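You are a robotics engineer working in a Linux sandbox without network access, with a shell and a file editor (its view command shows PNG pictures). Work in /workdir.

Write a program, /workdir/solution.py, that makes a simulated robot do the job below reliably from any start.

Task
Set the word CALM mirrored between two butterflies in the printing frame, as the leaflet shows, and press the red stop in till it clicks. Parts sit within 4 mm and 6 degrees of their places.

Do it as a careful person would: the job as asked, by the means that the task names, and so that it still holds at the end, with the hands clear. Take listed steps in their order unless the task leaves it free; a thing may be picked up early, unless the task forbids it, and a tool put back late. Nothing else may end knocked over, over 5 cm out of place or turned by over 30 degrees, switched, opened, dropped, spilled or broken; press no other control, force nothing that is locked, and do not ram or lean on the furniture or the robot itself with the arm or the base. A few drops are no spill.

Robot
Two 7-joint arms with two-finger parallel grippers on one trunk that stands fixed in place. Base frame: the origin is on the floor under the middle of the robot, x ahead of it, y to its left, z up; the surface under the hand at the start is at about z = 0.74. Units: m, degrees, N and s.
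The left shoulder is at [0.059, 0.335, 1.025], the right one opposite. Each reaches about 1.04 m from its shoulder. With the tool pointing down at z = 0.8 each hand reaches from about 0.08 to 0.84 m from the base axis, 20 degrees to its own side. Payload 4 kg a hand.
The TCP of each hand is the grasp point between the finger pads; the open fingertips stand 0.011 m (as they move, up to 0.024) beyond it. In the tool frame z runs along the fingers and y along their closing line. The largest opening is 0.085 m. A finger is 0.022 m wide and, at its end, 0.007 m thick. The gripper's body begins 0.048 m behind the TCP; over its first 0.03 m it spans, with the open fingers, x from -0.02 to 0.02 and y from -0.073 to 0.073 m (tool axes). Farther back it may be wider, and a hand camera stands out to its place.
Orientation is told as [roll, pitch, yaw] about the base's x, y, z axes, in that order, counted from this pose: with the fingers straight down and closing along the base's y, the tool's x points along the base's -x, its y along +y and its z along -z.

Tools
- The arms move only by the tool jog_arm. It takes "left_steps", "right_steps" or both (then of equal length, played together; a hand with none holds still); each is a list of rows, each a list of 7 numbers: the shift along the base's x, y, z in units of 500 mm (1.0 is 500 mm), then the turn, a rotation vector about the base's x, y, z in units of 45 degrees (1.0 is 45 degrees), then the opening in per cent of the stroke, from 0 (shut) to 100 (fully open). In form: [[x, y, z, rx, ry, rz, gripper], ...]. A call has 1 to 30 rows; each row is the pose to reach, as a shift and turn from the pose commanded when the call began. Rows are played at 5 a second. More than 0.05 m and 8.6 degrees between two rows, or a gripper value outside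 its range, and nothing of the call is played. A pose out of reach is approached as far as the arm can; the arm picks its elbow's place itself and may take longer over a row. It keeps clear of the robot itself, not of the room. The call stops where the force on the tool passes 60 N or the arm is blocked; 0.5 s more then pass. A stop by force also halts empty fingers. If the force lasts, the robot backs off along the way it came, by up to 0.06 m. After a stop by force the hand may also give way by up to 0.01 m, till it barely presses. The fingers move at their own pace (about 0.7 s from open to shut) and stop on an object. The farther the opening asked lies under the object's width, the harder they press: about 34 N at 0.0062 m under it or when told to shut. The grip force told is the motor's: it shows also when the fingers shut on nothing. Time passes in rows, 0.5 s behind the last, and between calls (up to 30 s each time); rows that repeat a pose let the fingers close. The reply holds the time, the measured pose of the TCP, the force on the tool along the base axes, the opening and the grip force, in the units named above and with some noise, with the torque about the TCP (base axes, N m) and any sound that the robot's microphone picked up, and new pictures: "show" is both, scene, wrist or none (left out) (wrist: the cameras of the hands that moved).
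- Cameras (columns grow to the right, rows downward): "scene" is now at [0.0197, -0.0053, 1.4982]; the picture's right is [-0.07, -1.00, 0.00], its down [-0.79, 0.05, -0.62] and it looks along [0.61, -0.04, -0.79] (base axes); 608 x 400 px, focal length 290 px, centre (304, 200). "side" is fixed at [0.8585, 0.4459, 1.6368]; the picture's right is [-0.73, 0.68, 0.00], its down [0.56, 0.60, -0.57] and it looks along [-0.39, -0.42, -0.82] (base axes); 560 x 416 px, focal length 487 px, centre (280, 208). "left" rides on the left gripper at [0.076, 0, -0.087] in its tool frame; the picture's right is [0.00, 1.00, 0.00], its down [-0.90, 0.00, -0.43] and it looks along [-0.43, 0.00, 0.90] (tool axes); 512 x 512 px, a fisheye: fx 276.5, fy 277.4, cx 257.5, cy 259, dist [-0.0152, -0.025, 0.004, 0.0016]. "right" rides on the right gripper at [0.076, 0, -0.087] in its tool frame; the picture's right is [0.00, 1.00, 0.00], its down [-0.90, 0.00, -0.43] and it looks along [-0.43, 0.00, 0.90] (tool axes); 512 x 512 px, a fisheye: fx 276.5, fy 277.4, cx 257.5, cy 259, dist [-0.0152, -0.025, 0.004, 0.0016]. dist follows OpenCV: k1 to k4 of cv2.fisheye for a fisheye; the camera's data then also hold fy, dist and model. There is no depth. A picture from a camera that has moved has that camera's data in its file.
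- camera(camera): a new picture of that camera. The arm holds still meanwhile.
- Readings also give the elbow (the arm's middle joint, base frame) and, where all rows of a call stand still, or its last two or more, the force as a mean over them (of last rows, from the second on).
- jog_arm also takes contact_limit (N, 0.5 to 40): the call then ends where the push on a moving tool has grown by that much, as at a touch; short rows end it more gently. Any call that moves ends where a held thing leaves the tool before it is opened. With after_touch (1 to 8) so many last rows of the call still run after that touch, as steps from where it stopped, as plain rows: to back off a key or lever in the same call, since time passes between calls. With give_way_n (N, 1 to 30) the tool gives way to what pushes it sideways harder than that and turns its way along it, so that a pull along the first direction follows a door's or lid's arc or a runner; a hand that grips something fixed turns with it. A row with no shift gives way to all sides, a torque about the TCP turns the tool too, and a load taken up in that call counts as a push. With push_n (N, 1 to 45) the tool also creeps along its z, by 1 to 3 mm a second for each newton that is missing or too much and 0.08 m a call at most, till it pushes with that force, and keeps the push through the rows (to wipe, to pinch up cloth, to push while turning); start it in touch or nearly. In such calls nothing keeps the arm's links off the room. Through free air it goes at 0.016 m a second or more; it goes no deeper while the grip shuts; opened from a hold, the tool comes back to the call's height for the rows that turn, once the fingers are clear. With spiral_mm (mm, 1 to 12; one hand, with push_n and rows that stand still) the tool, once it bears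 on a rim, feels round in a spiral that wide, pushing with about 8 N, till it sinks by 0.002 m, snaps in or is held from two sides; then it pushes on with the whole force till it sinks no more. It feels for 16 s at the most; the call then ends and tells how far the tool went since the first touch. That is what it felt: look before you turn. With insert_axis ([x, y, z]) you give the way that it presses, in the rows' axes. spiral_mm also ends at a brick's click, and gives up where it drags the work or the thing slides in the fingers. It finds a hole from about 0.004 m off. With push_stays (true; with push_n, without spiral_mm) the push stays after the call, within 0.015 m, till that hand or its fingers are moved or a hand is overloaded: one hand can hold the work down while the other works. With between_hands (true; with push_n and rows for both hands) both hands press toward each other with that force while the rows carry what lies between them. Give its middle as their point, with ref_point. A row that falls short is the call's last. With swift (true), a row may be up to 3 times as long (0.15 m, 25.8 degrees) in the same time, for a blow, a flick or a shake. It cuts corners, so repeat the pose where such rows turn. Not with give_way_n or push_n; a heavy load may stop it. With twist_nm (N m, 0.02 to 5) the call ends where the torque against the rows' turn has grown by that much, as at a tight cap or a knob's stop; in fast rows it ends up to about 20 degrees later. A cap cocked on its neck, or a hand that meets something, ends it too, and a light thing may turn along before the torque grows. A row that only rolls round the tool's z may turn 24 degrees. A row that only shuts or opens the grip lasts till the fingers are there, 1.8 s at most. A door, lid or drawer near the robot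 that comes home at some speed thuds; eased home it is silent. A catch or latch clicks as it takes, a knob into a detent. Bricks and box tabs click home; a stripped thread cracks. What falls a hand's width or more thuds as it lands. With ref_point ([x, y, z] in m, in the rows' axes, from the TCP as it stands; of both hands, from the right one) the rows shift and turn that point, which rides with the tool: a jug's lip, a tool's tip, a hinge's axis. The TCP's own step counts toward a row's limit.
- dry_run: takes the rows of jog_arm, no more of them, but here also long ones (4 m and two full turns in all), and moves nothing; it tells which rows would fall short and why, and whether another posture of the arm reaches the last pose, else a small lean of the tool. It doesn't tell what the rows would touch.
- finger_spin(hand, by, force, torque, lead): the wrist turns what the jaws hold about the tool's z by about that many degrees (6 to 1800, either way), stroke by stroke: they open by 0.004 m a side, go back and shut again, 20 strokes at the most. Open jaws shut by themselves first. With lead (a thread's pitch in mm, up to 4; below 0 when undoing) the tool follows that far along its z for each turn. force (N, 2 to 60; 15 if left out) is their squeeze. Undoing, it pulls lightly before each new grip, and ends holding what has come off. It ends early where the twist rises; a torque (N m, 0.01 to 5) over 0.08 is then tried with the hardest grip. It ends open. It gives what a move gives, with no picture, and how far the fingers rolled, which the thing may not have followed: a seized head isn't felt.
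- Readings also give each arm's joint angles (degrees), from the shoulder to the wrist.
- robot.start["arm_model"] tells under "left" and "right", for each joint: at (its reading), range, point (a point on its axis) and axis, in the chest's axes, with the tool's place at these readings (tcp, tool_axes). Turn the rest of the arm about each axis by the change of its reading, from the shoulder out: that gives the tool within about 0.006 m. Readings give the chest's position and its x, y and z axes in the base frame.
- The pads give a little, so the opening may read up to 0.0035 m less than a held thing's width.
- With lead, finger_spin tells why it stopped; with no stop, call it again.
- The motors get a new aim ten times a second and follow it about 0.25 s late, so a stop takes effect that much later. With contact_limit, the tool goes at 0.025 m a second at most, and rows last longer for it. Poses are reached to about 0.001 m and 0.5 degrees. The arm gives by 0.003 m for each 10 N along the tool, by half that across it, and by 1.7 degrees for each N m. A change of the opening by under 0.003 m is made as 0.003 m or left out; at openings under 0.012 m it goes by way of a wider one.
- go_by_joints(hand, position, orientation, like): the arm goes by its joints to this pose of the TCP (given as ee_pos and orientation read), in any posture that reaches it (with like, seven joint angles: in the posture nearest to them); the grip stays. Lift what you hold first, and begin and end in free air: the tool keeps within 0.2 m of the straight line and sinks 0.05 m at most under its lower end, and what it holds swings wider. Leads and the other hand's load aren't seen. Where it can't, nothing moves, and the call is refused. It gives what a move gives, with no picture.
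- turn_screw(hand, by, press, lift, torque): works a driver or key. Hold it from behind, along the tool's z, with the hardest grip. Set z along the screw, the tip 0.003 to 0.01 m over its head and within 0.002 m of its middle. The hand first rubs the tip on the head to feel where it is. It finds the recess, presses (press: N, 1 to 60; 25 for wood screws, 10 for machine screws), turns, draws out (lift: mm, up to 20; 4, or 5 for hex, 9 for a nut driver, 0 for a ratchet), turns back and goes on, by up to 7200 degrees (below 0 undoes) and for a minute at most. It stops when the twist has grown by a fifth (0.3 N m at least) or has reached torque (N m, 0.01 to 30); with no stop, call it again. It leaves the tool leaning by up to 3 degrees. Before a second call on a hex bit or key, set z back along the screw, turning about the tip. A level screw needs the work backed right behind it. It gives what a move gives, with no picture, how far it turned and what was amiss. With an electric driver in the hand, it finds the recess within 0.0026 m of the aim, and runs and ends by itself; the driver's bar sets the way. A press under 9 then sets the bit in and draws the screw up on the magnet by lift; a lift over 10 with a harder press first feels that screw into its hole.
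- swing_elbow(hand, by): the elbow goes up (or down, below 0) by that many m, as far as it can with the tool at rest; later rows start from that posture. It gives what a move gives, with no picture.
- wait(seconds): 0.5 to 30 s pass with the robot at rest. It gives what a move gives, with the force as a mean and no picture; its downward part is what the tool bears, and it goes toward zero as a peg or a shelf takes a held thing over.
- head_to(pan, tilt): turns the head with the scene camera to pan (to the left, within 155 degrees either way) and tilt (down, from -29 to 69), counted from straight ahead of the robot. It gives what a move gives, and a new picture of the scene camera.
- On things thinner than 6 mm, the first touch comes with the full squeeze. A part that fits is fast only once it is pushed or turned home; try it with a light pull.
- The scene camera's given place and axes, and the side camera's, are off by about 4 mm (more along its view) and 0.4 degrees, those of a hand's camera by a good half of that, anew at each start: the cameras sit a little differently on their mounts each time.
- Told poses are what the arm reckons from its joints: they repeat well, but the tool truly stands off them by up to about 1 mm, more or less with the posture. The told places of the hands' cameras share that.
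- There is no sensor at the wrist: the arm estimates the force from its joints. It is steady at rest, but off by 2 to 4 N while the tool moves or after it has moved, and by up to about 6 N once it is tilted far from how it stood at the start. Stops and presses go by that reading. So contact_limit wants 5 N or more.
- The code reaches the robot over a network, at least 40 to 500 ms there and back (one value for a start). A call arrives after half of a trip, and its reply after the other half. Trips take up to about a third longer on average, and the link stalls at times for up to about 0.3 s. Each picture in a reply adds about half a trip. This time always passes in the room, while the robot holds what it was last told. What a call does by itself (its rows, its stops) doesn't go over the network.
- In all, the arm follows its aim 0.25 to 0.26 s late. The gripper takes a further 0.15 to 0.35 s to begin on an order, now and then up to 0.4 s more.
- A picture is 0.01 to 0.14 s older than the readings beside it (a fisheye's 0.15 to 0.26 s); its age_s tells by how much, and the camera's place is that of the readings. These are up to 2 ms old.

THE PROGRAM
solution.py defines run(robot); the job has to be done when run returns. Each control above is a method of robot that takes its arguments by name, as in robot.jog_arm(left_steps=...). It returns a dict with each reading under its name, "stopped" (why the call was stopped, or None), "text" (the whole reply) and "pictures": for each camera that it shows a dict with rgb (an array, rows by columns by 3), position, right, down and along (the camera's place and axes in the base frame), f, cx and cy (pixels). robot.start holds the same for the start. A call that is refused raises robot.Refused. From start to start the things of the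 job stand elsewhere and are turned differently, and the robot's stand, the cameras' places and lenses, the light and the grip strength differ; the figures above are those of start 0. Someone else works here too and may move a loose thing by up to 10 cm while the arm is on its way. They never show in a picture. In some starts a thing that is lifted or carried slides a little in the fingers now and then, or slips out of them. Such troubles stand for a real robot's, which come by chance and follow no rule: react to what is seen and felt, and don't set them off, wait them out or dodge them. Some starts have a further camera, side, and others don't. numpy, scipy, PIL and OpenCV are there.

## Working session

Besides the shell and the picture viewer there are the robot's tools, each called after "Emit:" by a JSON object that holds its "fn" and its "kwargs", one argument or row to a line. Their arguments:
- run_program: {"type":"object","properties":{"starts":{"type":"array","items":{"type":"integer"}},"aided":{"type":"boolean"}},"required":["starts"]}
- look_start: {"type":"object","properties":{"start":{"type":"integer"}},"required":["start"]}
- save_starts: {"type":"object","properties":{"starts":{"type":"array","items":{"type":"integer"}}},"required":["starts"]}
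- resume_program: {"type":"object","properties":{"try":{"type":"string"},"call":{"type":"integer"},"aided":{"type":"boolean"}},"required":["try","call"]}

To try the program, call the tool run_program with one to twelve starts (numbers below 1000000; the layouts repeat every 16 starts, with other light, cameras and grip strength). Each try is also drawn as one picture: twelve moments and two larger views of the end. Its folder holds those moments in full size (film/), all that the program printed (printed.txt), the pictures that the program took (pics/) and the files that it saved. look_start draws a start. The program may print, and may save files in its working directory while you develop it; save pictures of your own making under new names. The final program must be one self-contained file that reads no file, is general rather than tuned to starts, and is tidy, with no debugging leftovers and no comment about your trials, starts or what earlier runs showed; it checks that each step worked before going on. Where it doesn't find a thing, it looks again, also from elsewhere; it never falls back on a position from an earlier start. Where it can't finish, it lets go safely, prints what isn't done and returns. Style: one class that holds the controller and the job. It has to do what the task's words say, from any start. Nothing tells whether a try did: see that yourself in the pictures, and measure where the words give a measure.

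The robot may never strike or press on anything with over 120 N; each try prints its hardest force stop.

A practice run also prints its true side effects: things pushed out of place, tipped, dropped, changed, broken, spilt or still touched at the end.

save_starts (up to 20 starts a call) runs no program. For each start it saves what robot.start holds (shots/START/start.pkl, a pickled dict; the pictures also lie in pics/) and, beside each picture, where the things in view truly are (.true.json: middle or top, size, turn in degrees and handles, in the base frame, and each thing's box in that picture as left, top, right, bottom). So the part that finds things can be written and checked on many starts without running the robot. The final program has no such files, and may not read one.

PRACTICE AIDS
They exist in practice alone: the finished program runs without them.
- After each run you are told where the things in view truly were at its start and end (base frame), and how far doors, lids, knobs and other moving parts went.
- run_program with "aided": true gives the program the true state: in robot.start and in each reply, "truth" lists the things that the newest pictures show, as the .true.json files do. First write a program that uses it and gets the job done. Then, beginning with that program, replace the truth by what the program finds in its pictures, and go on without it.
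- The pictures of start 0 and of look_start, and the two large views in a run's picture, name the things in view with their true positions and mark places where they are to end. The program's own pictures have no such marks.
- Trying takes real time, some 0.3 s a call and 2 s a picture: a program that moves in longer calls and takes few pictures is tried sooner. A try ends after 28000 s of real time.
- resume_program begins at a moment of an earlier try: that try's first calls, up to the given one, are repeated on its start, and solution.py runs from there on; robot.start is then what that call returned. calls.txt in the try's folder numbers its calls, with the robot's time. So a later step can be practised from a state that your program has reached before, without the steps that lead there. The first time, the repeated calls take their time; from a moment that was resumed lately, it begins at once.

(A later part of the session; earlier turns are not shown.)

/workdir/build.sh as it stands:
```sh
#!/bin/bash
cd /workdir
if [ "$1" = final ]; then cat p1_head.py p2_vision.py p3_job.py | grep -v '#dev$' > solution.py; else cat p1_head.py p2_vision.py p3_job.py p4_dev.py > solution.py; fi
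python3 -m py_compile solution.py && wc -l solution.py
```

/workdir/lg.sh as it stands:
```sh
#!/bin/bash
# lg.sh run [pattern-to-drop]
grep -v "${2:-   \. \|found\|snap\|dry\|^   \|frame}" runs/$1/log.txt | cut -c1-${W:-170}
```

Emit:
{"fn": "run_program", "kwargs": {
  "starts": [0,1,2,3]
}}

```text
start 0: the program ran to its end; ended at 998 s after 494 calls; force stops 0; side effects: none; picture: runs/035_start0/film.png
truly, at the start (base frame, m): printing frame middle [0.607, -0.094, 0.75], turned 155.0 degrees; butterfly ornament middle [0.694, 0.245, 0.757], turned -172.0 degrees; letter m block middle [0.507, 0.182, 0.758], turned 4.0 degrees; letter l block middle [0.556, -0.239, 0.758], turned -32.0 degrees; letter a block middle [0.551, 0.386, 0.757], turned 3.0 degrees; letter c block middle [0.485, -0.283, 0.758], turned -1.0 degrees; butterfly ornament middle [0.602, -0.432, 0.758], turned -114.0 degrees; end stop middle [0.531, -0.431, 0.754], turned 57.0 degrees; sorts board middle [0.589, -0.339, 0.743], turned -93.0 degrees; type board middle [0.581, 0.267, 0.743], turned -96.0 degrees; letter e block middle [0.633, 0.281, 0.758], turned -101.0 degrees; letter p block middle [0.642, -0.368, 0.758], turned -89.0 degrees; wood type leaflet middle [0.876, -0.065, 0.873], turned -87.0 degrees
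truly, at the end (base frame, m): printing frame middle [0.608, -0.094, 0.75], turned 155.0 degrees; butterfly ornament middle [0.554, -0.069, 0.762], turned 155.0 degrees; letter m block middle [0.648, -0.113, 0.762], turned 155.0 degrees; letter l block middle [0.625, -0.102, 0.762], turned 155.0 degrees; letter a block middle [0.604, -0.092, 0.762], turned 155.0 degrees; letter c block middle [0.581, -0.081, 0.762], turned 155.0 degrees; butterfly ornament middle [0.678, -0.127, 0.762], turned 155.0 degrees; end stop middle [0.53, -0.058, 0.762], turned -25.0 degrees; sorts board middle [0.589, -0.339, 0.743], turned -93.0 degrees; type board middle [0.581, 0.267, 0.743], turned -96.0 degrees; letter p block middle [0.642, -0.368, 0.758], turned -89.0 degrees; letter e block middle [0.633, 0.281, 0.758], turned -101.0 degrees
injected 5 0.011
Trying again: the stop met something over the slot.
Trying again: the stop doesn't click this way up.
The line is set and the stop has clicked.
time [998.3, 494] cpu 52

start 1: the program ran to its end; ended at 1125 s after 589 calls; force stops 0; side effects: none; picture: runs/035_start1/film.png
truly, at the start (base frame, m): printing frame middle [0.674, -0.058, 0.75], turned 131.0 degrees; butterfly ornament middle [0.755, 0.245, 0.752], turned 83.0 degrees; letter m block middle [0.6, 0.344, 0.752], turned 155.0 degrees; letter l block middle [0.573, -0.4, 0.758], turned 117.0 degrees; letter a block middle [0.522, 0.247, 0.758], turned 100.0 degrees; letter c block middle [0.748, -0.368, 0.756], turned 136.0 degrees; butterfly ornament middle [0.522, -0.453, 0.756], turned 79.0 degrees; end stop middle [0.652, -0.47, 0.754], turned -97.0 degrees; type board middle [0.613, 0.2, 0.743], turned -95.0 degrees;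 letter e block middle [0.665, 0.215, 0.758], turned -100.0 degrees; sorts board middle [0.63, -0.354, 0.743], turned -101.0 degrees
truly, at the end (base frame, m): printing frame middle [0.674, -0.059, 0.75], turned 132.0 degrees; butterfly ornament middle [0.726, -0.117, 0.762], turned 132.0 degrees; letter m block middle [0.704, -0.092, 0.762], turned 131.0 degrees; letter l block middle [0.687, -0.073, 0.762], turned 131.0 degrees; letter a block middle [0.672, -0.055, 0.762], turned 131.0 degrees; letter c block middle [0.655, -0.036, 0.762], turned 131.0 degrees; butterfly ornament middle [0.635, -0.014, 0.762], turned 131.0 degrees; end stop middle [0.617, 0.005, 0.762], turned 131.0 degrees; sorts board middle [0.63, -0.354, 0.743], turned -101.0 degrees; type board middle [0.613, 0.2, 0.743], turned -95.0 degrees; letter p block middle [0.68, -0.389, 0.758], turned -97.0 degrees; letter e block middle [0.665, 0.215, 0.758], turned -100.0 degrees
injected 1 0.012
Trying again: the L met something over the slot.
Trying again: the L slipped out of the fingers.
Trying again: the stop slipped out of the fingers.
Trying again: the stop doesn't click this way up.
The line is set and the stop has clicked.
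time [1124.6, 589] cpu 97

start 2: the program ran to its end; ended at 1010 s after 504 calls; force stops 0; side effects: none; picture: runs/035_start2/film.png
truly, at the start (base frame, m): printing frame middle [0.602, -0.124, 0.75], turned -10.0 degrees; butterfly ornament middle [0.602, 0.159, 0.758], turned -146.0 degrees; letter m block middle [0.635, 0.253, 0.758], turned -118.0 degrees; letter l block middle [0.478, -0.446, 0.758], turned 100.0 degrees; letter a block middle [0.495, 0.138, 0.758], turned -99.0 degrees; letter c block middle [0.501, -0.329, 0.758], turned 46.0 degrees; butterfly ornament middle [0.712, -0.365, 0.752], turned 87.0 degrees; end stop middle [0.548, -0.489, 0.754], turned -69.0 degrees; letter e block middle [0.628, 0.199, 0.758], turned -121.0 degrees; type board middle [0.574, 0.203, 0.743], turned -116.0 degrees; sorts board middle [0.569, -0.428, 0.743], turned -94.0 degrees; letter p block middle [0.622, -0.457, 0.758], turned -90.0 degrees
truly, at the end (base frame, m): printing frame middle [0.602, -0.124, 0.75], turned -10.0 degrees; butterfly ornament middle [0.526, -0.111, 0.762], turned -10.0 degrees; letter m block middle [0.558, -0.116, 0.762], turned -10.0 degrees; letter l block middle [0.583, -0.121, 0.762], turned -10.0 degrees; letter a block middle [0.606, -0.124, 0.762], turned -10.0 degrees; letter c block middle [0.631, -0.129, 0.762], turned -10.0 degrees; butterfly ornament middle [0.66, -0.134, 0.762], turned -10.0 degrees; end stop middle [0.686, -0.139, 0.762], turned -10.0 degrees; sorts board middle [0.569, -0.428, 0.743], turned -94.0 degrees; letter p block middle [0.622, -0.457, 0.758], turned -90.0 degrees; type board middle [0.574, 0.203, 0.743], turned -116.0 degrees; letter e block middle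 [0.628, 0.199, 0.758], turned -121.0 degrees
injected 2 0.025
Trying again: the A met something over the slot.
Trying again: the stop doesn't click this way up.
The line is set and the stop has clicked.
time [1010.2, 504] cpu 90

start 3: the program ran to its end; ended at 691 s after 347 calls; force stops 0; side effects: none; picture: runs/035_start3/film.png
truly, at the start (base frame, m): printing frame middle [0.657, 0.018, 0.75], turned -2.0 degrees; butterfly ornament middle [0.619, 0.201, 0.758], turned 56.0 degrees; letter m block middle [0.652, 0.359, 0.758], turned -103.0 degrees; letter l block middle [0.76, -0.27, 0.758], turned 166.0 degrees; letter a block middle [0.712, 0.166, 0.758], turned 103.0 degrees; letter c block middle [0.59, -0.379, 0.758], turned -34.0 degrees; butterfly ornament middle [0.583, -0.253, 0.758], turned 12.0 degrees; end stop middle [0.631, -0.44, 0.757], turned -89.0 degrees; sorts board middle [0.679, -0.358, 0.743], turned -89.0 degrees; letter p block middle [0.735, -0.382, 0.758], turned -85.0 degrees; type board middle [0.697, 0.25, 0.743], turned -95.0 degrees; letter e block middle [0.748, 0.265, 0.758], turned -100.0 degrees
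truly, at the end (base frame, m): printing frame middle [0.657, 0.018, 0.75], turned -2.0 degrees; butterfly ornament middle [0.58, 0.021, 0.762], turned -2.0 degrees; letter m block middle [0.613, 0.019, 0.762], turned -2.0 degrees; letter l block middle [0.638, 0.018, 0.762], turned -2.0 degrees; letter a block middle [0.662, 0.018, 0.762], turned -2.0 degrees; letter c block middle [0.687, 0.017, 0.762], turned -2.0 degrees; butterfly ornament middle [0.716, 0.016, 0.762], turned -2.0 degrees; end stop middle [0.743, 0.016, 0.762], turned 178.0 degrees; sorts board middle [0.679, -0.358, 0.743], turned -89.0 degrees; type board middle [0.697, 0.25, 0.743], turned -95.0 degrees; letter p block middle [0.735, -0.382, 0.758], turned -85.0 degrees
injected 0 0.017
Trying again: the M met something over the slot.
Trying again: no hand can take the butterfly.
The line is set and the stop has clicked.
time [691.3, 347] cpu 90
```

```bash
cd /workdir && W=220 ./lg.sh 035_start3 "   \. \|snap\|^   " | sed -n '/TROUBLE the M met/,/===== M/p' | cut -c1-220 | head -70
```

```text
[79 160s] TROUBLE the M met something over the slot
[82 166s] held True 0.751 [-0.02  0.03 -0.21] [ 0. -0. -0.]
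[82 166s] held False 0.728 [ 0.38 -0.02 -1.19] [-0.   -1.05  0.  ]
[84 173s] put down [-0.51  0.3  -0.01]
[93 191s] frame [657.01  17.99 759.63] -1.736 0.866
[93 191s]   found ['L 0.11 [543.29 -29.41 760.52] yaw 177.4 tilt 88', 'M 0.11 [545.86 -32.05 759.74] yaw -179.9 tilt 95']
[98 233s]   found ['M 0.65 [598.65  19.78 760.04] yaw -1.6 tilt 178', 'butterfly 0.87* [597.13  19.71 760.05] yaw -1.7 tilt 1']
[98 233s] inspected butterfly 0.87* [597.13  19.71 760.05] yaw -1.7 tilt 0 (array([ 0.  ,  0.  , -0.02]), array([0.05, 0.04, 0.01]), np.float64(0.0))
[98 233s] ===== M 232.900
```

```bash
cd /workdir && W=220 ./lg.sh 035_start3 "   \. \|snap\|^   " | sed -n '/\[98 233s\] =====/,/\[190 /p' | cut -c1-220 | head -70
```

```text
[98 233s] ===== M 232.900
[100 244s]    joints left [-68.  31. -92. 109.  33.  75. 146.] None
[100 244s] TROUBLE no hand can take the butterfly
[106 255s] frame [656.81  18.07 759.86] -1.735 0.907
[106 255s] frame [656.81  18.07 759.86] -1.735 0.907
[106 255s] sits 0 butterfly 0.16 [579.47  20.38 759.61] yaw -1.9 tilt 0 [-0.38 -0.03 -0.25] [ 0.   -0.03 -0.15]
[108 260s] frame [657.23  18.45 760.02] -1.732 0.935
[108 260s] sits 0 butterfly 0.11 [580.09  20.83 760.05] yaw -2.0 tilt 0 [-0.17  0.05  0.03] [ 0.   -0.01 -0.26]
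[110 264s] frame [656.49  18.01 759.79] -1.720 0.914
[110 264s] sits 0 butterfly 0.23 [579.25  20.23 759.66] yaw -1.6 tilt 0 [-0.27 -0.1  -0.13] [0.   0.01 0.08]
[112 268s] frame [657.08  17.81 759.96] -1.712 0.908
[112 268s] sits 0 butterfly 0.24 [579.59  19.96 759.92] yaw -1.8 tilt 0 [-0.52 -0.17 -0.03] [-0.08 -0.   -0.11]
[115 274s] frame [656.98  18.18 759.79] -1.788 0.931
[115 274s] sits 0 butterfly 0.10 [579.6   20.54 759.69] yaw -1.8 tilt 0 [-0.42 -0.05 -0.1 ] [-0.02  0.03  0.01]
[117 278s] frame [656.68  17.94 759.7 ] -1.707 0.931
[117 278s] sits 0 butterfly 0.19 [582.29  20.04 759.56] yaw -1.5 tilt 0 [ 2.58 -0.12 -0.15] [ 0.   -0.04  0.18]
[117 278s] ===== butterfly 278.400
[122 289s]   found ['butterfly 0.90* [596.85  19.46 760.33] yaw -1.7 tilt 1']
[122 289s]   found ['butterfly 0.17 [579.21  20.68 758.47] yaw -1.9 tilt 0', 'butterfly 0.84* [596.85  19.46 760.34] yaw -1.7 tilt 1']
[122 289s] inspected butterfly 0.90* [596.85  19.46 760.33] yaw -1.7 tilt 0 (array([ 0.01,  0.  , -0.02]), array([0.05, 0.04, 0.01]), np.float64(0.0))
[123 289s] dry left every row is in reach
[123 289s] plan left True 0.000 0.048 grip [-0. -1. -0.] [ 0.  0. -1.] [ 0.    0.   25.52] [0.58 0.02 0.76] [-0. -0.  1.]
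[127 297s] last look butterfly 0.81* [596.87  19.57 760.89] yaw -1.3 tilt 0 [0.02 0.11 0.55]
[128 297s] dry left every row is in reach
[131 303s] gripped [-0.14  0.    0.29] 30.000
[134 307s] frame [656.9   17.68 760.13] -1.554 0.926
[136 309s] held True 0.763 [-0.03 -0.06  0.97] [-0.  0.  0.]
[136 309s] held False 0.783 [ 0.09 -0.06  1.02] [-0.    0.79  0.  ]
[136 309s] frame [656.97  17.79 760.15] -1.585 0.919
[136 309s] fingers 0 []
[138 313s] above [ 3.59  0.14 15.87] lowest 0
[139 314s] entry [ 2.88  0.22 11.97]
[140 317s] lowered [3.39 0.04 1.77]
[141 319s] slid [-0.59  0.62  2.87]
[143 322s] seated [-0.43  0.38 -0.03]
[147 327s] frame [656.93  17.93 760.08] -1.527 0.921
[147 327s] sits 0 butterfly 0.81* [579.61  20.49 760.11] yaw -1.6 tilt 0 [-0.36  0.5   0.03] [-0.06 -0.06 -0.1 ]
[152 338s] frame [656.88  18.02 759.97] -1.566 0.924
[152 338s] frame [656.88  18.02 759.97] -1.566 0.924
[152 338s] sits 0 butterfly 0.87* [579.72  20.52 760.45] yaw -1.7 tilt 0 [-0.2   0.39  0.49] [-0.11  0.16 -0.09]
[152 338s] ===== M 338.400
[156 347s]   found ['M 0.89* [399.83  18.37 750.71] yaw 0.1 tilt 0']
[156 347s] inspected M 0.89* [399.83  18.37 750.71] yaw 0.1 tilt 0 None
[157 347s] dry left every row is in reach
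[157 347s] plan left True 0.000 0.048 grip [-0. -1. -0.] [ 0.  0. -1.] [ 0.    0.   25.52] [0.61 0.02 0.76] [-0. -0.  1.]
[161 356s] last look M 0.79* [399.57  18.31 750.03] yaw 0.2 tilt 0 [-0.26 -0.06 -0.67]
[162 356s] dry left every row is in reach
[165 362s] gripped [-0.42  0.    0.25] 30.000
[168 367s] frame [656.81  17.94 760.01] -1.532 0.924
[170 369s] held True 0.757 [0.08 0.02 0.07] [-0. -0.  0.]
[170 369s] held False 0.728 [ 0.84 -0.08 -1.41] [-0.   -1.06  0.  ]
[170 369s] frame [657.03  17.86 760.14] -1.538 0.917
[170 369s] fingers 0 [5.84]
[172 372s] above [ 2.63  1.   14.92] lowest 0
[173 374s] entry [ 3.46 -0.28 12.02]
[174 377s] lowered [ 3.77 -0.37  2.62]
[175 379s] slid [-0.57 -0.04  3.52]
[177 381s] seated [-0.56  0.11 -0.38]
[181 386s] frame [657.1   17.69 760.1 ] -1.529 0.924
[181 386s] sits 1 M 0.81* [612.17  18.8  760.41] yaw -1.5 tilt 0 [-0.44 -0.1   0.31] [-0.03  0.32  0.02]
[181 386s] ===== L 386.400
[184 395s]    joints left [-68.  32. -92. 109.  33.  75. 146.] None
[188 403s]   found ['L 0.91* [ 761.41 -270.7   753.58] yaw 165.3 tilt 0']
[188 403s]   found ['L 0.32 [ 802.49 -302.7   754.13] yaw -2.8 tilt 89', 'M 0.31 [ 803.41 -307.97  753.87] yaw 1.5 tilt 168']
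[188 403s] inspected L 0.91* [ 761.41 -270.7   753.58] yaw 165.3 tilt 0 (array([-0.01, -0.02, -0.02]), array([0.04, 0.04, 0.01]), np.float64(0.0))
[189 403s] dry right every row is in reach
[189 403s] plan right True 1.381 0.048 grip [0. 1. 0.] [ 0.  0. -1.] [ 3.    0.   25.52] [0.64 0.02 0.76] [-0.  0.  1.]
[193 411s] last look L 0.87* [ 761.25 -270.88  755.5 ] yaw 165.3 tilt 0 [-0.16 -0.18  1.92]
[194 411s] dry right every row is in reach
[197 417s] gripped [-0.35  0.    0.38] 30.000
```

```bash
cd /workdir && ./build.sh
```

```text
1564 solution.py
```

Emit:
{"fn": "run_program", "kwargs": {
  "starts": [224,225,226,227,228,229,230,231,232,233,234,239]
}}

```text
start 224: the program ran to its end; ended at 719 s after 418 calls; force stops 0; side effects: none; picture: runs/036_start224/film.png
truly, at the start (base frame, m): printing frame middle [0.607, -0.094, 0.75], turned 155.0 degrees; butterfly ornament middle [0.694, 0.245, 0.757], turned -172.0 degrees; letter m block middle [0.507, 0.182, 0.758], turned 4.0 degrees; letter l block middle [0.556, -0.239, 0.758], turned -32.0 degrees; letter a block middle [0.551, 0.386, 0.757], turned 3.0 degrees; letter c block middle [0.485, -0.283, 0.758], turned -1.0 degrees; butterfly ornament middle [0.602, -0.432, 0.758], turned -114.0 degrees; end stop middle [0.531, -0.431, 0.754], turned 57.0 degrees; type board middle [0.581, 0.267, 0.743], turned -96.0 degrees; letter e block middle [0.633, 0.281, 0.758], turned -101.0 degrees; sorts board middle [0.589, -0.339, 0.743], turned -93.0 degrees; letter p block middle [0.642, -0.368, 0.758], turned -89.0 degrees
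truly, at the end (base frame, m): printing frame middle [0.608, -0.094, 0.75], turned 155.0 degrees; butterfly ornament middle [0.555, -0.069, 0.762], turned 155.0 degrees; letter m block middle [0.648, -0.114, 0.762], turned 155.0 degrees; letter l block middle [0.625, -0.102, 0.762], turned 155.0 degrees; letter a block middle [0.604, -0.093, 0.762], turned 155.0 degrees; letter c block middle [0.581, -0.081, 0.762], turned 155.0 degrees; butterfly ornament middle [0.678, -0.127, 0.762], turned 155.0 degrees; end stop middle [0.53, -0.058, 0.762], turned -25.0 degrees; sorts board middle [0.589, -0.339, 0.743], turned -93.0 degrees; type board middle [0.581, 0.267, 0.743], turned -96.0 degrees; letter p block middle [0.642, -0.368, 0.758], turned -89.0 degrees; letter e block middle [0.633, 0.281, 0.758], turned -101.0 degrees
Trying again: the stop doesn't click this way up.
The line is set and the stop has clicked.
time [718.8, 418] cpu 44

start 225: the program ran to its end; ended at 614 s after 314 calls; force stops 0; side effects: none; picture: runs/036_start225/film.png
truly, at the start (base frame, m): printing frame middle [0.674, -0.058, 0.75], turned 131.0 degrees; butterfly ornament middle [0.755, 0.246, 0.752], turned 83.0 degrees; letter m block middle [0.599, 0.344, 0.752], turned 155.0 degrees; letter l block middle [0.573, -0.399, 0.758], turned 117.0 degrees; letter a block middle [0.522, 0.247, 0.758], turned 100.0 degrees; letter c block middle [0.748, -0.367, 0.756], turned 136.0 degrees; butterfly ornament middle [0.523, -0.453, 0.756], turned 79.0 degrees; end stop middle [0.652, -0.47, 0.754], turned -97.0 degrees; type board middle [0.613, 0.2, 0.743], turned -95.0 degrees; letter e block middle [0.665, 0.216, 0.758], turned -100.0 degrees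; sorts board middle [0.631, -0.354, 0.743], turned -101.0 degrees
truly, at the end (base frame, m): printing frame middle [0.674, -0.058, 0.75], turned 131.0 degrees; butterfly ornament middle [0.725, -0.116, 0.762], turned 131.0 degrees; letter m block middle [0.704, -0.092, 0.762], turned 131.0 degrees; letter l block middle [0.687, -0.073, 0.762], turned 131.0 degrees; letter a block middle [0.672, -0.055, 0.762], turned 131.0 degrees; letter c block middle [0.655, -0.036, 0.762], turned 131.0 degrees; butterfly ornament middle [0.636, -0.014, 0.762], turned 131.0 degrees; end stop middle [0.618, 0.006, 0.762], turned -49.0 degrees; sorts board middle [0.631, -0.354, 0.743], turned -101.0 degrees; type board middle [0.613, 0.2, 0.743], turned -95.0 degrees; letter p block middle [0.68, -0.389, 0.758], turned -97.0 degrees; letter e block middle [0.665, 0.216, 0.758], turned -100.0 degrees
Trying again: the M isn't where it was.
Trying again: the M slipped out of the fingers.
The line is set and the stop has clicked.
time [613.8, 314] cpu 48

start 226: the program ran to its end; ended at 881 s after 401 calls; force stops 0; side effects: none; picture: runs/036_start226/film.png
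truly, at the start (base frame, m): printing frame middle [0.602, -0.124, 0.75], turned -10.0 degrees; butterfly ornament middle [0.602, 0.159, 0.758], turned -146.0 degrees; letter m block middle [0.635, 0.253, 0.758], turned -118.0 degrees; letter l block middle [0.478, -0.446, 0.758], turned 100.0 degrees; letter a block middle [0.495, 0.138, 0.758], turned -99.0 degrees; letter c block middle [0.501, -0.329, 0.758], turned 46.0 degrees; butterfly ornament middle [0.712, -0.365, 0.752], turned 87.0 degrees; end stop middle [0.548, -0.489, 0.754], turned -69.0 degrees; sorts board middle [0.569, -0.428, 0.743], turned -94.0 degrees; letter p block middle [0.622, -0.457, 0.758], turned -90.0 degrees; type board middle [0.574, 0.203, 0.743], turned -116.0 degrees; letter e block middle [0.628, 0.199, 0.758], turned -121.0 degrees; wood type leaflet middle [0.861, -0.169, 0.873], turned -85.0 degrees
truly, at the end (base frame, m): printing frame middle [0.601, -0.124, 0.75], turned -10.0 degrees; butterfly ornament middle [0.525, -0.111, 0.762], turned -10.0 degrees; letter m block middle [0.558, -0.116, 0.762], turned -10.0 degrees; letter l block middle [0.583, -0.12, 0.762], turned -10.0 degrees; letter a block middle [0.606, -0.124, 0.762], turned -10.0 degrees; letter c block middle [0.631, -0.129, 0.762], turned -10.0 degrees; butterfly ornament middle [0.659, -0.134, 0.762], turned -10.0 degrees; end stop middle [0.686, -0.139, 0.762], turned 170.0 degrees; sorts board middle [0.569, -0.428, 0.743], turned -94.0 degrees; letter p block middle [0.622, -0.457, 0.758], turned -90.0 degrees; type board middle [0.574, 0.203, 0.743], turned -116.0 degrees; letter e block middle [0.628, 0.199, 0.758], turned -121.0 degrees
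Trying again: the stop doesn't click this way up.
The line is set and the stop has clicked.
time [880.4, 401] cpu 43

start 227: the program ran to its end; ended at 451 s after 257 calls; force stops 0; side effects: none; picture: runs/036_start227/film.png
truly, at the start (base frame, m): printing frame middle [0.657, 0.018, 0.75], turned -2.0 degrees; butterfly ornament middle [0.619, 0.201, 0.758], turned 56.0 degrees; letter m block middle [0.652, 0.359, 0.758], turned -103.0 degrees; letter l block middle [0.76, -0.27, 0.758], turned 166.0 degrees; letter a block middle [0.712, 0.166, 0.758], turned 103.0 degrees; letter c block middle [0.59, -0.379, 0.758], turned -34.0 degrees; butterfly ornament middle [0.583, -0.253, 0.758], turned 12.0 degrees; end stop middle [0.631, -0.44, 0.757], turned -89.0 degrees; type board middle [0.697, 0.25, 0.743], turned -95.0 degrees; letter e block middle [0.748, 0.265, 0.758], turned -100.0 degrees; sorts board middle [0.679, -0.358, 0.743], turned -89.0 degrees; letter p block middle [0.735, -0.382, 0.758], turned -85.0 degrees
truly, at the end (base frame, m): printing frame middle [0.657, 0.018, 0.75], turned -2.0 degrees; butterfly ornament middle [0.58, 0.021, 0.762], turned -2.0 degrees; letter m block middle [0.612, 0.02, 0.762], turned -2.0 degrees; letter l block middle [0.638, 0.019, 0.762], turned -2.0 degrees; letter a block middle [0.661, 0.018, 0.762], turned -2.0 degrees; letter c block middle [0.687, 0.018, 0.762], turned -2.0 degrees; butterfly ornament middle [0.716, 0.017, 0.762], turned -2.0 degrees; end stop middle [0.743, 0.016, 0.762], turned 178.0 degrees; sorts board middle [0.679, -0.358, 0.743], turned -89.0 degrees; type board middle [0.697, 0.25, 0.743], turned -95.0 degrees; letter p block middle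 [0.735, -0.382, 0.758], turned -85.0 degrees
The line is set and the stop has clicked.
time [451.2, 257] cpu 36

start 228: the program ran to its end; ended at 522 s after 302 calls; force stops 0; side effects: none; picture: runs/036_start228/film.png
truly, at the start (base frame, m): printing frame middle [0.636, 0.018, 0.75], turned -171.0 degrees; butterfly ornament middle [0.796, 0.197, 0.756], turned -97.0 degrees; letter m block middle [0.657, 0.4, 0.758], turned -139.0 degrees; letter l block middle [0.732, -0.37, 0.758], turned -59.0 degrees; letter a block middle [0.58, 0.319, 0.756], turned -100.0 degrees; letter c block middle [0.573, -0.221, 0.755], turned 126.0 degrees; butterfly ornament middle [0.678, -0.379, 0.758], turned 91.0 degrees; end stop middle [0.623, -0.347, 0.754], turned -121.0 degrees; type board middle [0.695, 0.296, 0.743], turned -100.0 degrees; letter e block middle [0.748, 0.307, 0.758], turned -105.0 degrees; sorts board middle [0.692, -0.272, 0.743], turned -92.0 degrees
truly, at the end (base frame, m): printing frame middle [0.637, 0.018, 0.75], turned -171.0 degrees; butterfly ornament middle [0.713, 0.03, 0.762], turned -171.0 degrees; letter m block middle [0.681, 0.025, 0.762], turned -171.0 degrees; letter l block middle [0.656, 0.022, 0.762], turned -171.0 degrees; letter a block middle [0.633, 0.017, 0.762], turned -171.0 degrees; letter c block middle [0.607, 0.014, 0.762], turned -171.0 degrees; butterfly ornament middle [0.579, 0.01, 0.762], turned -171.0 degrees; end stop middle [0.552, 0.005, 0.762], turned 9.0 degrees; type board middle [0.695, 0.296, 0.743], turned -100.0 degrees; sorts board middle [0.692, -0.272, 0.743], turned -92.0 degrees; letter p block middle [0.746, -0.299, 0.758], turned -88.0 degrees;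 letter e block middle [0.748, 0.307, 0.758], turned -105.0 degrees
The line is set and the stop has clicked.
time [522.1, 302] cpu 34

start 229: the program ran to its end; ended at 1201 s after 531 calls; force stops 0; side effects: none; picture: runs/036_start229/film.png
truly, at the start (base frame, m): printing frame middle [0.705, -0.173, 0.75], turned 27.0 degrees; butterfly ornament middle [0.605, 0.123, 0.758], turned -84.0 degrees; letter m block middle [0.699, 0.18, 0.758], turned 156.0 degrees; letter l block middle [0.767, -0.526, 0.758], turned 139.0 degrees; letter a block middle [0.593, 0.202, 0.758], turned -130.0 degrees; letter c block middle [0.675, -0.481, 0.758], turned 8.0 degrees; butterfly ornament middle [0.627, -0.437, 0.758], turned -166.0 degrees; end stop middle [0.653, -0.58, 0.754], turned -55.0 degrees; type board middle [0.667, 0.111, 0.743], turned -97.0 degrees; letter e block middle [0.72, 0.125, 0.758], turned -102.0 degrees; sorts board middle [0.687, -0.458, 0.743], turned -71.0 degrees; letter p block middle [0.747, -0.464, 0.758], turned -67.0 degrees
truly, at the end (base frame, m): printing frame middle [0.705, -0.173, 0.75], turned 27.0 degrees; butterfly ornament middle [0.758, -0.147, 0.762], turned 27.0 degrees; letter m block middle [0.665, -0.193, 0.762], turned 27.0 degrees; letter l block middle [0.688, -0.182, 0.762], turned 27.0 degrees; letter a block middle [0.709, -0.171, 0.762], turned 27.0 degrees; letter c block middle [0.732, -0.16, 0.762], turned 27.0 degrees; butterfly ornament middle [0.636, -0.208, 0.762], turned 27.0 degrees; end stop middle [0.782, -0.135, 0.762], turned -154.0 degrees; sorts board middle [0.687, -0.458, 0.743], turned -71.0 degrees
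Trying again: no hand can take the L.
Trying again: no hand can take the L.
Trying again: no hand can take the L.
Trying again: the L isn't where it was.
Trying again: the C slipped out of the fingers.
Trying again: the butterfly slipped out of the fingers.
Trying again: the butterfly slipped out of the fingers.
The line is set and the stop has clicked.
time [1200.5, 531] cpu 107

start 230: the program ran to its end; ended at 892 s after 503 calls; force stops 0; side effects: none; picture: runs/036_start230/film.png
truly, at the start (base frame, m): printing frame middle [0.608, -0.191, 0.75], turned 133.0 degrees; butterfly ornament middle [0.705, 0.022, 0.758], turned 139.0 degrees; letter m block middle [0.591, 0.151, 0.758], turned -110.0 degrees; letter l block middle [0.557, -0.351, 0.756], turned -12.0 degrees; letter a block middle [0.533, 0.231, 0.758], turned 179.0 degrees; letter c block middle [0.575, -0.453, 0.758], turned -7.0 degrees; butterfly ornament middle [0.683, -0.552, 0.758], turned 139.0 degrees; end stop middle [0.608, -0.563, 0.754], turned -164.0 degrees; type board middle [0.628, 0.118, 0.743], turned -92.0 degrees; letter e block middle [0.679, 0.136, 0.758], turned -97.0 degrees; sorts board middle [0.642, -0.47, 0.743], turned -90.0 degrees; letter p block middle [0.697, -0.495, 0.758], turned -86.0 degrees
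truly, at the end (base frame, m): printing frame middle [0.608, -0.192, 0.75], turned 134.0 degrees; butterfly ornament middle [0.662, -0.247, 0.762], turned 134.0 degrees; letter m block middle [0.639, -0.224, 0.762], turned 134.0 degrees; letter l block middle [0.621, -0.206, 0.762], turned 134.0 degrees; letter a block middle [0.605, -0.188, 0.762], turned 134.0 degrees; letter c block middle [0.588, -0.17, 0.762], turned 134.0 degrees; butterfly ornament middle [0.568, -0.149, 0.762], turned 134.0 degrees; end stop middle [0.549, -0.129, 0.762], turned -46.0 degrees; sorts board middle [0.642, -0.47, 0.743], turned -90.0 degrees; letter p block middle [0.697, -0.495, 0.758], turned -86.0 degrees; type board middle [0.628, 0.118, 0.743], turned -92.0 degrees; letter e block middle [0.679, 0.136, 0.758], turned -97.0 degrees
Trying again: the stop slipped out of the fingers.
Trying again: the stop doesn't click this way up.
The line is set and the stop has clicked.
time [891.6, 503] cpu 59

start 231: the program ran to its end; ended at 506 s after 275 calls; force stops 0; side effects: none; picture: runs/036_start231/film.png
truly, at the start (base frame, m): printing frame middle [0.601, -0.011, 0.75], turned -72.0 degrees; butterfly ornament middle [0.601, 0.379, 0.758], turned 32.0 degrees; letter m block middle [0.657, 0.208, 0.758], turned -109.0 degrees; letter l block middle [0.543, -0.337, 0.758], turned -60.0 degrees; letter a block middle [0.473, 0.2, 0.754], turned 6.0 degrees; letter c block middle [0.64, -0.224, 0.758], turned 111.0 degrees; butterfly ornament middle [0.504, -0.414, 0.756], turned 116.0 degrees; end stop middle [0.605, -0.44, 0.754], turned -92.0 degrees; sorts board middle [0.617, -0.335, 0.743], turned -86.0 degrees; letter p block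 middle [0.674, -0.356, 0.758], turned -82.0 degrees; type board middle [0.591, 0.281, 0.743], turned -86.0 degrees; letter e block middle [0.639, 0.305, 0.758], turned -91.0 degrees
truly, at the end (base frame, m): printing frame middle [0.601, -0.011, 0.75], turned -72.0 degrees; butterfly ornament middle [0.577, 0.063, 0.762], turned -72.0 degrees; letter m block middle [0.587, 0.032, 0.762], turned -72.0 degrees; letter l block middle [0.595, 0.008, 0.762], turned -72.0 degrees; letter a block middle [0.602, -0.015, 0.762], turned -72.0 degrees; letter c block middle [0.61, -0.039, 0.762], turned -72.0 degrees; butterfly ornament middle [0.619, -0.067, 0.762], turned -72.0 degrees; end stop middle [0.627, -0.092, 0.762], turned 108.0 degrees; type board middle [0.591, 0.281, 0.743], turned -86.0 degrees; sorts board middle [0.617, -0.335, 0.743], turned -86.0 degrees; letter e block middle [0.639, 0.305, 0.758], turned -91.0 degrees; letter p block middle [0.674, -0.356, 0.758], turned -82.0 degrees
The line is set and the stop has clicked.
time [505.6, 275] cpu 42

start 232: the program ran to its end; ended at 935 s after 509 calls; force stops 0; side effects: none; picture: runs/036_start232/film.png
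truly, at the start (base frame, m): printing frame middle [0.655, -0.08, 0.75], turned -136.0 degrees; butterfly ornament middle [0.679, 0.166, 0.758], turned -156.0 degrees; letter m block middle [0.574, 0.39, 0.757], turned 45.0 degrees; letter l block middle [0.523, -0.379, 0.755], turned 34.0 degrees; letter a block middle [0.638, 0.395, 0.755], turned 99.0 degrees; letter c block middle [0.544, -0.308, 0.758], turned 107.0 degrees; butterfly ornament middle [0.717, -0.312, 0.758], turned 170.0 degrees; end stop middle [0.633, -0.41, 0.754], turned 22.0 degrees; type board middle [0.629, 0.272, 0.743], turned -94.0 degrees; letter e block middle [0.68, 0.288, 0.758], turned -99.0 degrees; sorts board middle [0.644, -0.331, 0.743], turned -91.0 degrees
truly, at the end (base frame, m): printing frame middle [0.655, -0.08, 0.75], turned -136.0 degrees; butterfly ornament middle [0.71, -0.025, 0.762], turned -136.0 degrees; letter m block middle [0.687, -0.049, 0.762], turned -136.0 degrees; letter l block middle [0.669, -0.066, 0.762], turned -136.0 degrees; letter a block middle [0.652, -0.083, 0.762], turned -136.0 degrees; letter c block middle [0.634, -0.101, 0.762], turned -136.0 degrees; butterfly ornament middle [0.613, -0.12, 0.762], turned -136.0 degrees; end stop middle [0.593, -0.139, 0.762], turned 44.0 degrees; type board middle [0.629, 0.272, 0.743], turned -94.0 degrees; sorts board middle [0.644, -0.331, 0.743], turned -91.0 degrees; letter e block middle [0.68, 0.288, 0.758], turned -99.0 degrees; letter p block middle [0.699, -0.356, 0.758], turned -88.0 degrees
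Trying again: the M isn't where it was.
Trying again: the stop doesn't click this way up.
The line is set and the stop has clicked.
time [934.6, 509] cpu 56

start 233: the program ran to its end; ended at 486 s after 265 calls; force stops 0; side effects: none; picture: runs/036_start233/film.png
truly, at the start (base frame, m): printing frame middle [0.645, 0.011, 0.75], turned 116.0 degrees; butterfly ornament middle [0.562, 0.22, 0.758], turned 108.0 degrees; letter m block middle [0.758, 0.166, 0.752], turned 25.0 degrees; letter l block middle [0.546, -0.358, 0.758], turned -87.0 degrees; letter a block middle [0.657, 0.389, 0.758], turned -135.0 degrees; letter c block middle [0.677, -0.274, 0.758], turned 11.0 degrees; butterfly ornament middle [0.616, -0.296, 0.758], turned 57.0 degrees; end stop middle [0.589, -0.406, 0.757], turned -79.0 degrees; sorts board middle [0.623, -0.318, 0.743], turned -79.0 degrees; letter p block middle [0.681, -0.331, 0.758], turned -75.0 degrees; type board middle [0.636, 0.292, 0.743], turned -90.0 degrees; letter e block middle [0.686, 0.312, 0.758], turned -95.0 degrees
truly, at the end (base frame, m): printing frame middle [0.645, 0.01, 0.75], turned 116.0 degrees; butterfly ornament middle [0.62, 0.063, 0.762], turned 116.0 degrees; letter m block middle [0.665, -0.03, 0.762], turned 116.0 degrees; letter l block middle [0.654, -0.007, 0.762], turned 116.0 degrees; letter a block middle [0.644, 0.014, 0.762], turned 116.0 degrees; letter c block middle [0.632, 0.037, 0.762], turned 116.0 degrees; butterfly ornament middle [0.679, -0.059, 0.762], turned 116.0 degrees; end stop middle [0.608, 0.088, 0.762], turned -64.0 degrees; sorts board middle [0.623, -0.318, 0.743], turned -79.0 degrees; type board middle [0.636, 0.292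, 0.743], turned -90.0 degrees; letter p block middle [0.681, -0.331, 0.758], turned -75.0 degrees; letter e block middle [0.686, 0.312, 0.758], turned -95.0 degrees
The line is set and the stop has clicked.
time [486.3, 265] cpu 42

start 234: the program ran to its end; ended at 762 s after 435 calls; force stops 0; side effects: none; picture: runs/036_start234/film.png
truly, at the start (base frame, m): printing frame middle [0.585, -0.087, 0.75], turned 56.0 degrees; butterfly ornament middle [0.685, 0.246, 0.758], turned -90.0 degrees; letter m block middle [0.558, 0.208, 0.758], turned 87.0 degrees; letter l block middle [0.617, -0.47, 0.758], turned -43.0 degrees; letter a block middle [0.468, 0.295, 0.756], turned -170.0 degrees; letter c block middle [0.625, -0.282, 0.758], turned 173.0 degrees; butterfly ornament middle [0.568, -0.271, 0.758], turned -60.0 degrees; end stop middle [0.486, -0.466, 0.754], turned -97.0 degrees; type board middle [0.587, 0.239, 0.743], turned -88.0 degrees; letter e block middle [0.636, 0.261, 0.758], turned -93.0 degrees; sorts board middle [0.573, -0.368, 0.743], turned -96.0 degrees; letter p block middle [0.626, -0.399, 0.758], turned -92.0 degrees; wood type leaflet middle [0.841, -0.046, 0.873], turned -83.0 degrees
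truly, at the end (base frame, m): printing frame middle [0.585, -0.087, 0.75], turned 56.0 degrees; butterfly ornament middle [0.619, -0.038, 0.762], turned 56.0 degrees; letter m block middle [0.56, -0.124, 0.762], turned 56.0 degrees; letter l block middle [0.575, -0.103, 0.762], turned 56.0 degrees; letter a block middle [0.588, -0.083, 0.762], turned 56.0 degrees; letter c block middle [0.602, -0.062, 0.762], turned 56.0 degrees; butterfly ornament middle [0.542, -0.15, 0.762], turned 56.0 degrees; end stop middle [0.634, -0.016, 0.762], turned 56.0 degrees; sorts board middle [0.573, -0.368, 0.743], turned -96.0 degrees; letter p block middle [0.626, -0.399, 0.758], turned -92.0 degrees; type board middle [0.587, 0.239, 0.743], turned -88.0 degrees; letter e block middle [0.637, 0.261, 0.758], turned -93.0 degrees
Trying again: the butterfly slipped out of the fingers.
Trying again: the stop doesn't click this way up.
The line is set and the stop has clicked.
time [761.8, 435] cpu 53

start 239: the program ran to its end; ended at 1699 s after 888 calls; force stops 1, the hardest at 70 N; side effects: none; picture: runs/036_start239/film.png
truly, at the start (base frame, m): printing frame middle [0.708, -0.005, 0.75], turned -12.0 degrees; butterfly ornament middle [0.653, 0.241, 0.758], turned -37.0 degrees; letter m block middle [0.747, 0.336, 0.758], turned 67.0 degrees; letter l block middle [0.625, -0.205, 0.758], turned -133.0 degrees; letter a block middle [0.749, 0.216, 0.758], turned -97.0 degrees; letter c block middle [0.776, -0.217, 0.758], turned -40.0 degrees; butterfly ornament middle [0.574, -0.326, 0.758], turned -156.0 degrees; end stop middle [0.577, -0.403, 0.748], turned -19.0 degrees; sorts board middle [0.693, -0.301, 0.743], turned -105.0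 degrees; letter p block middle [0.739, -0.34, 0.758], turned -101.0 degrees; type board middle [0.666, 0.288, 0.743], turned -108.0 degrees
truly, at the end (base frame, m): printing frame middle [0.708, -0.005, 0.75], turned -12.0 degrees; butterfly ornament middle [0.633, 0.011, 0.762], turned -12.0 degrees; letter m block middle [0.664, 0.004, 0.762], turned -12.0 degrees; letter l block middle [0.689, -0.002, 0.762], turned -12.0 degrees; letter a block middle [0.712, -0.006, 0.762], turned -12.0 degrees; letter c block middle [0.737, -0.012, 0.762], turned -12.0 degrees; butterfly ornament middle [0.766, -0.017, 0.762], turned -12.0 degrees; end stop middle [0.792, -0.023, 0.762], turned -11.0 degrees; type board middle [0.666, 0.288, 0.743], turned -108.0 degrees; sorts board middle [0.693, -0.301, 0.743], turned -105.0 degrees; letter e block middle [0.72, 0.292, 0.758], turned -113.0 degrees; letter p block middle [0.739, -0.34, 0.758], turned -101.0 degrees
Trying again: the butterfly isn't where it was.
Trying again: the stop didn't go into the slot.
Trying again: no hand can take the L.
Trying again: no hand can take the L.
Trying again: no hand can take the L.
Trying again: the right hand didn't get where it was sent.
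The line is set and the stop has clicked.
time [1698.7, 888] cpu 219
```

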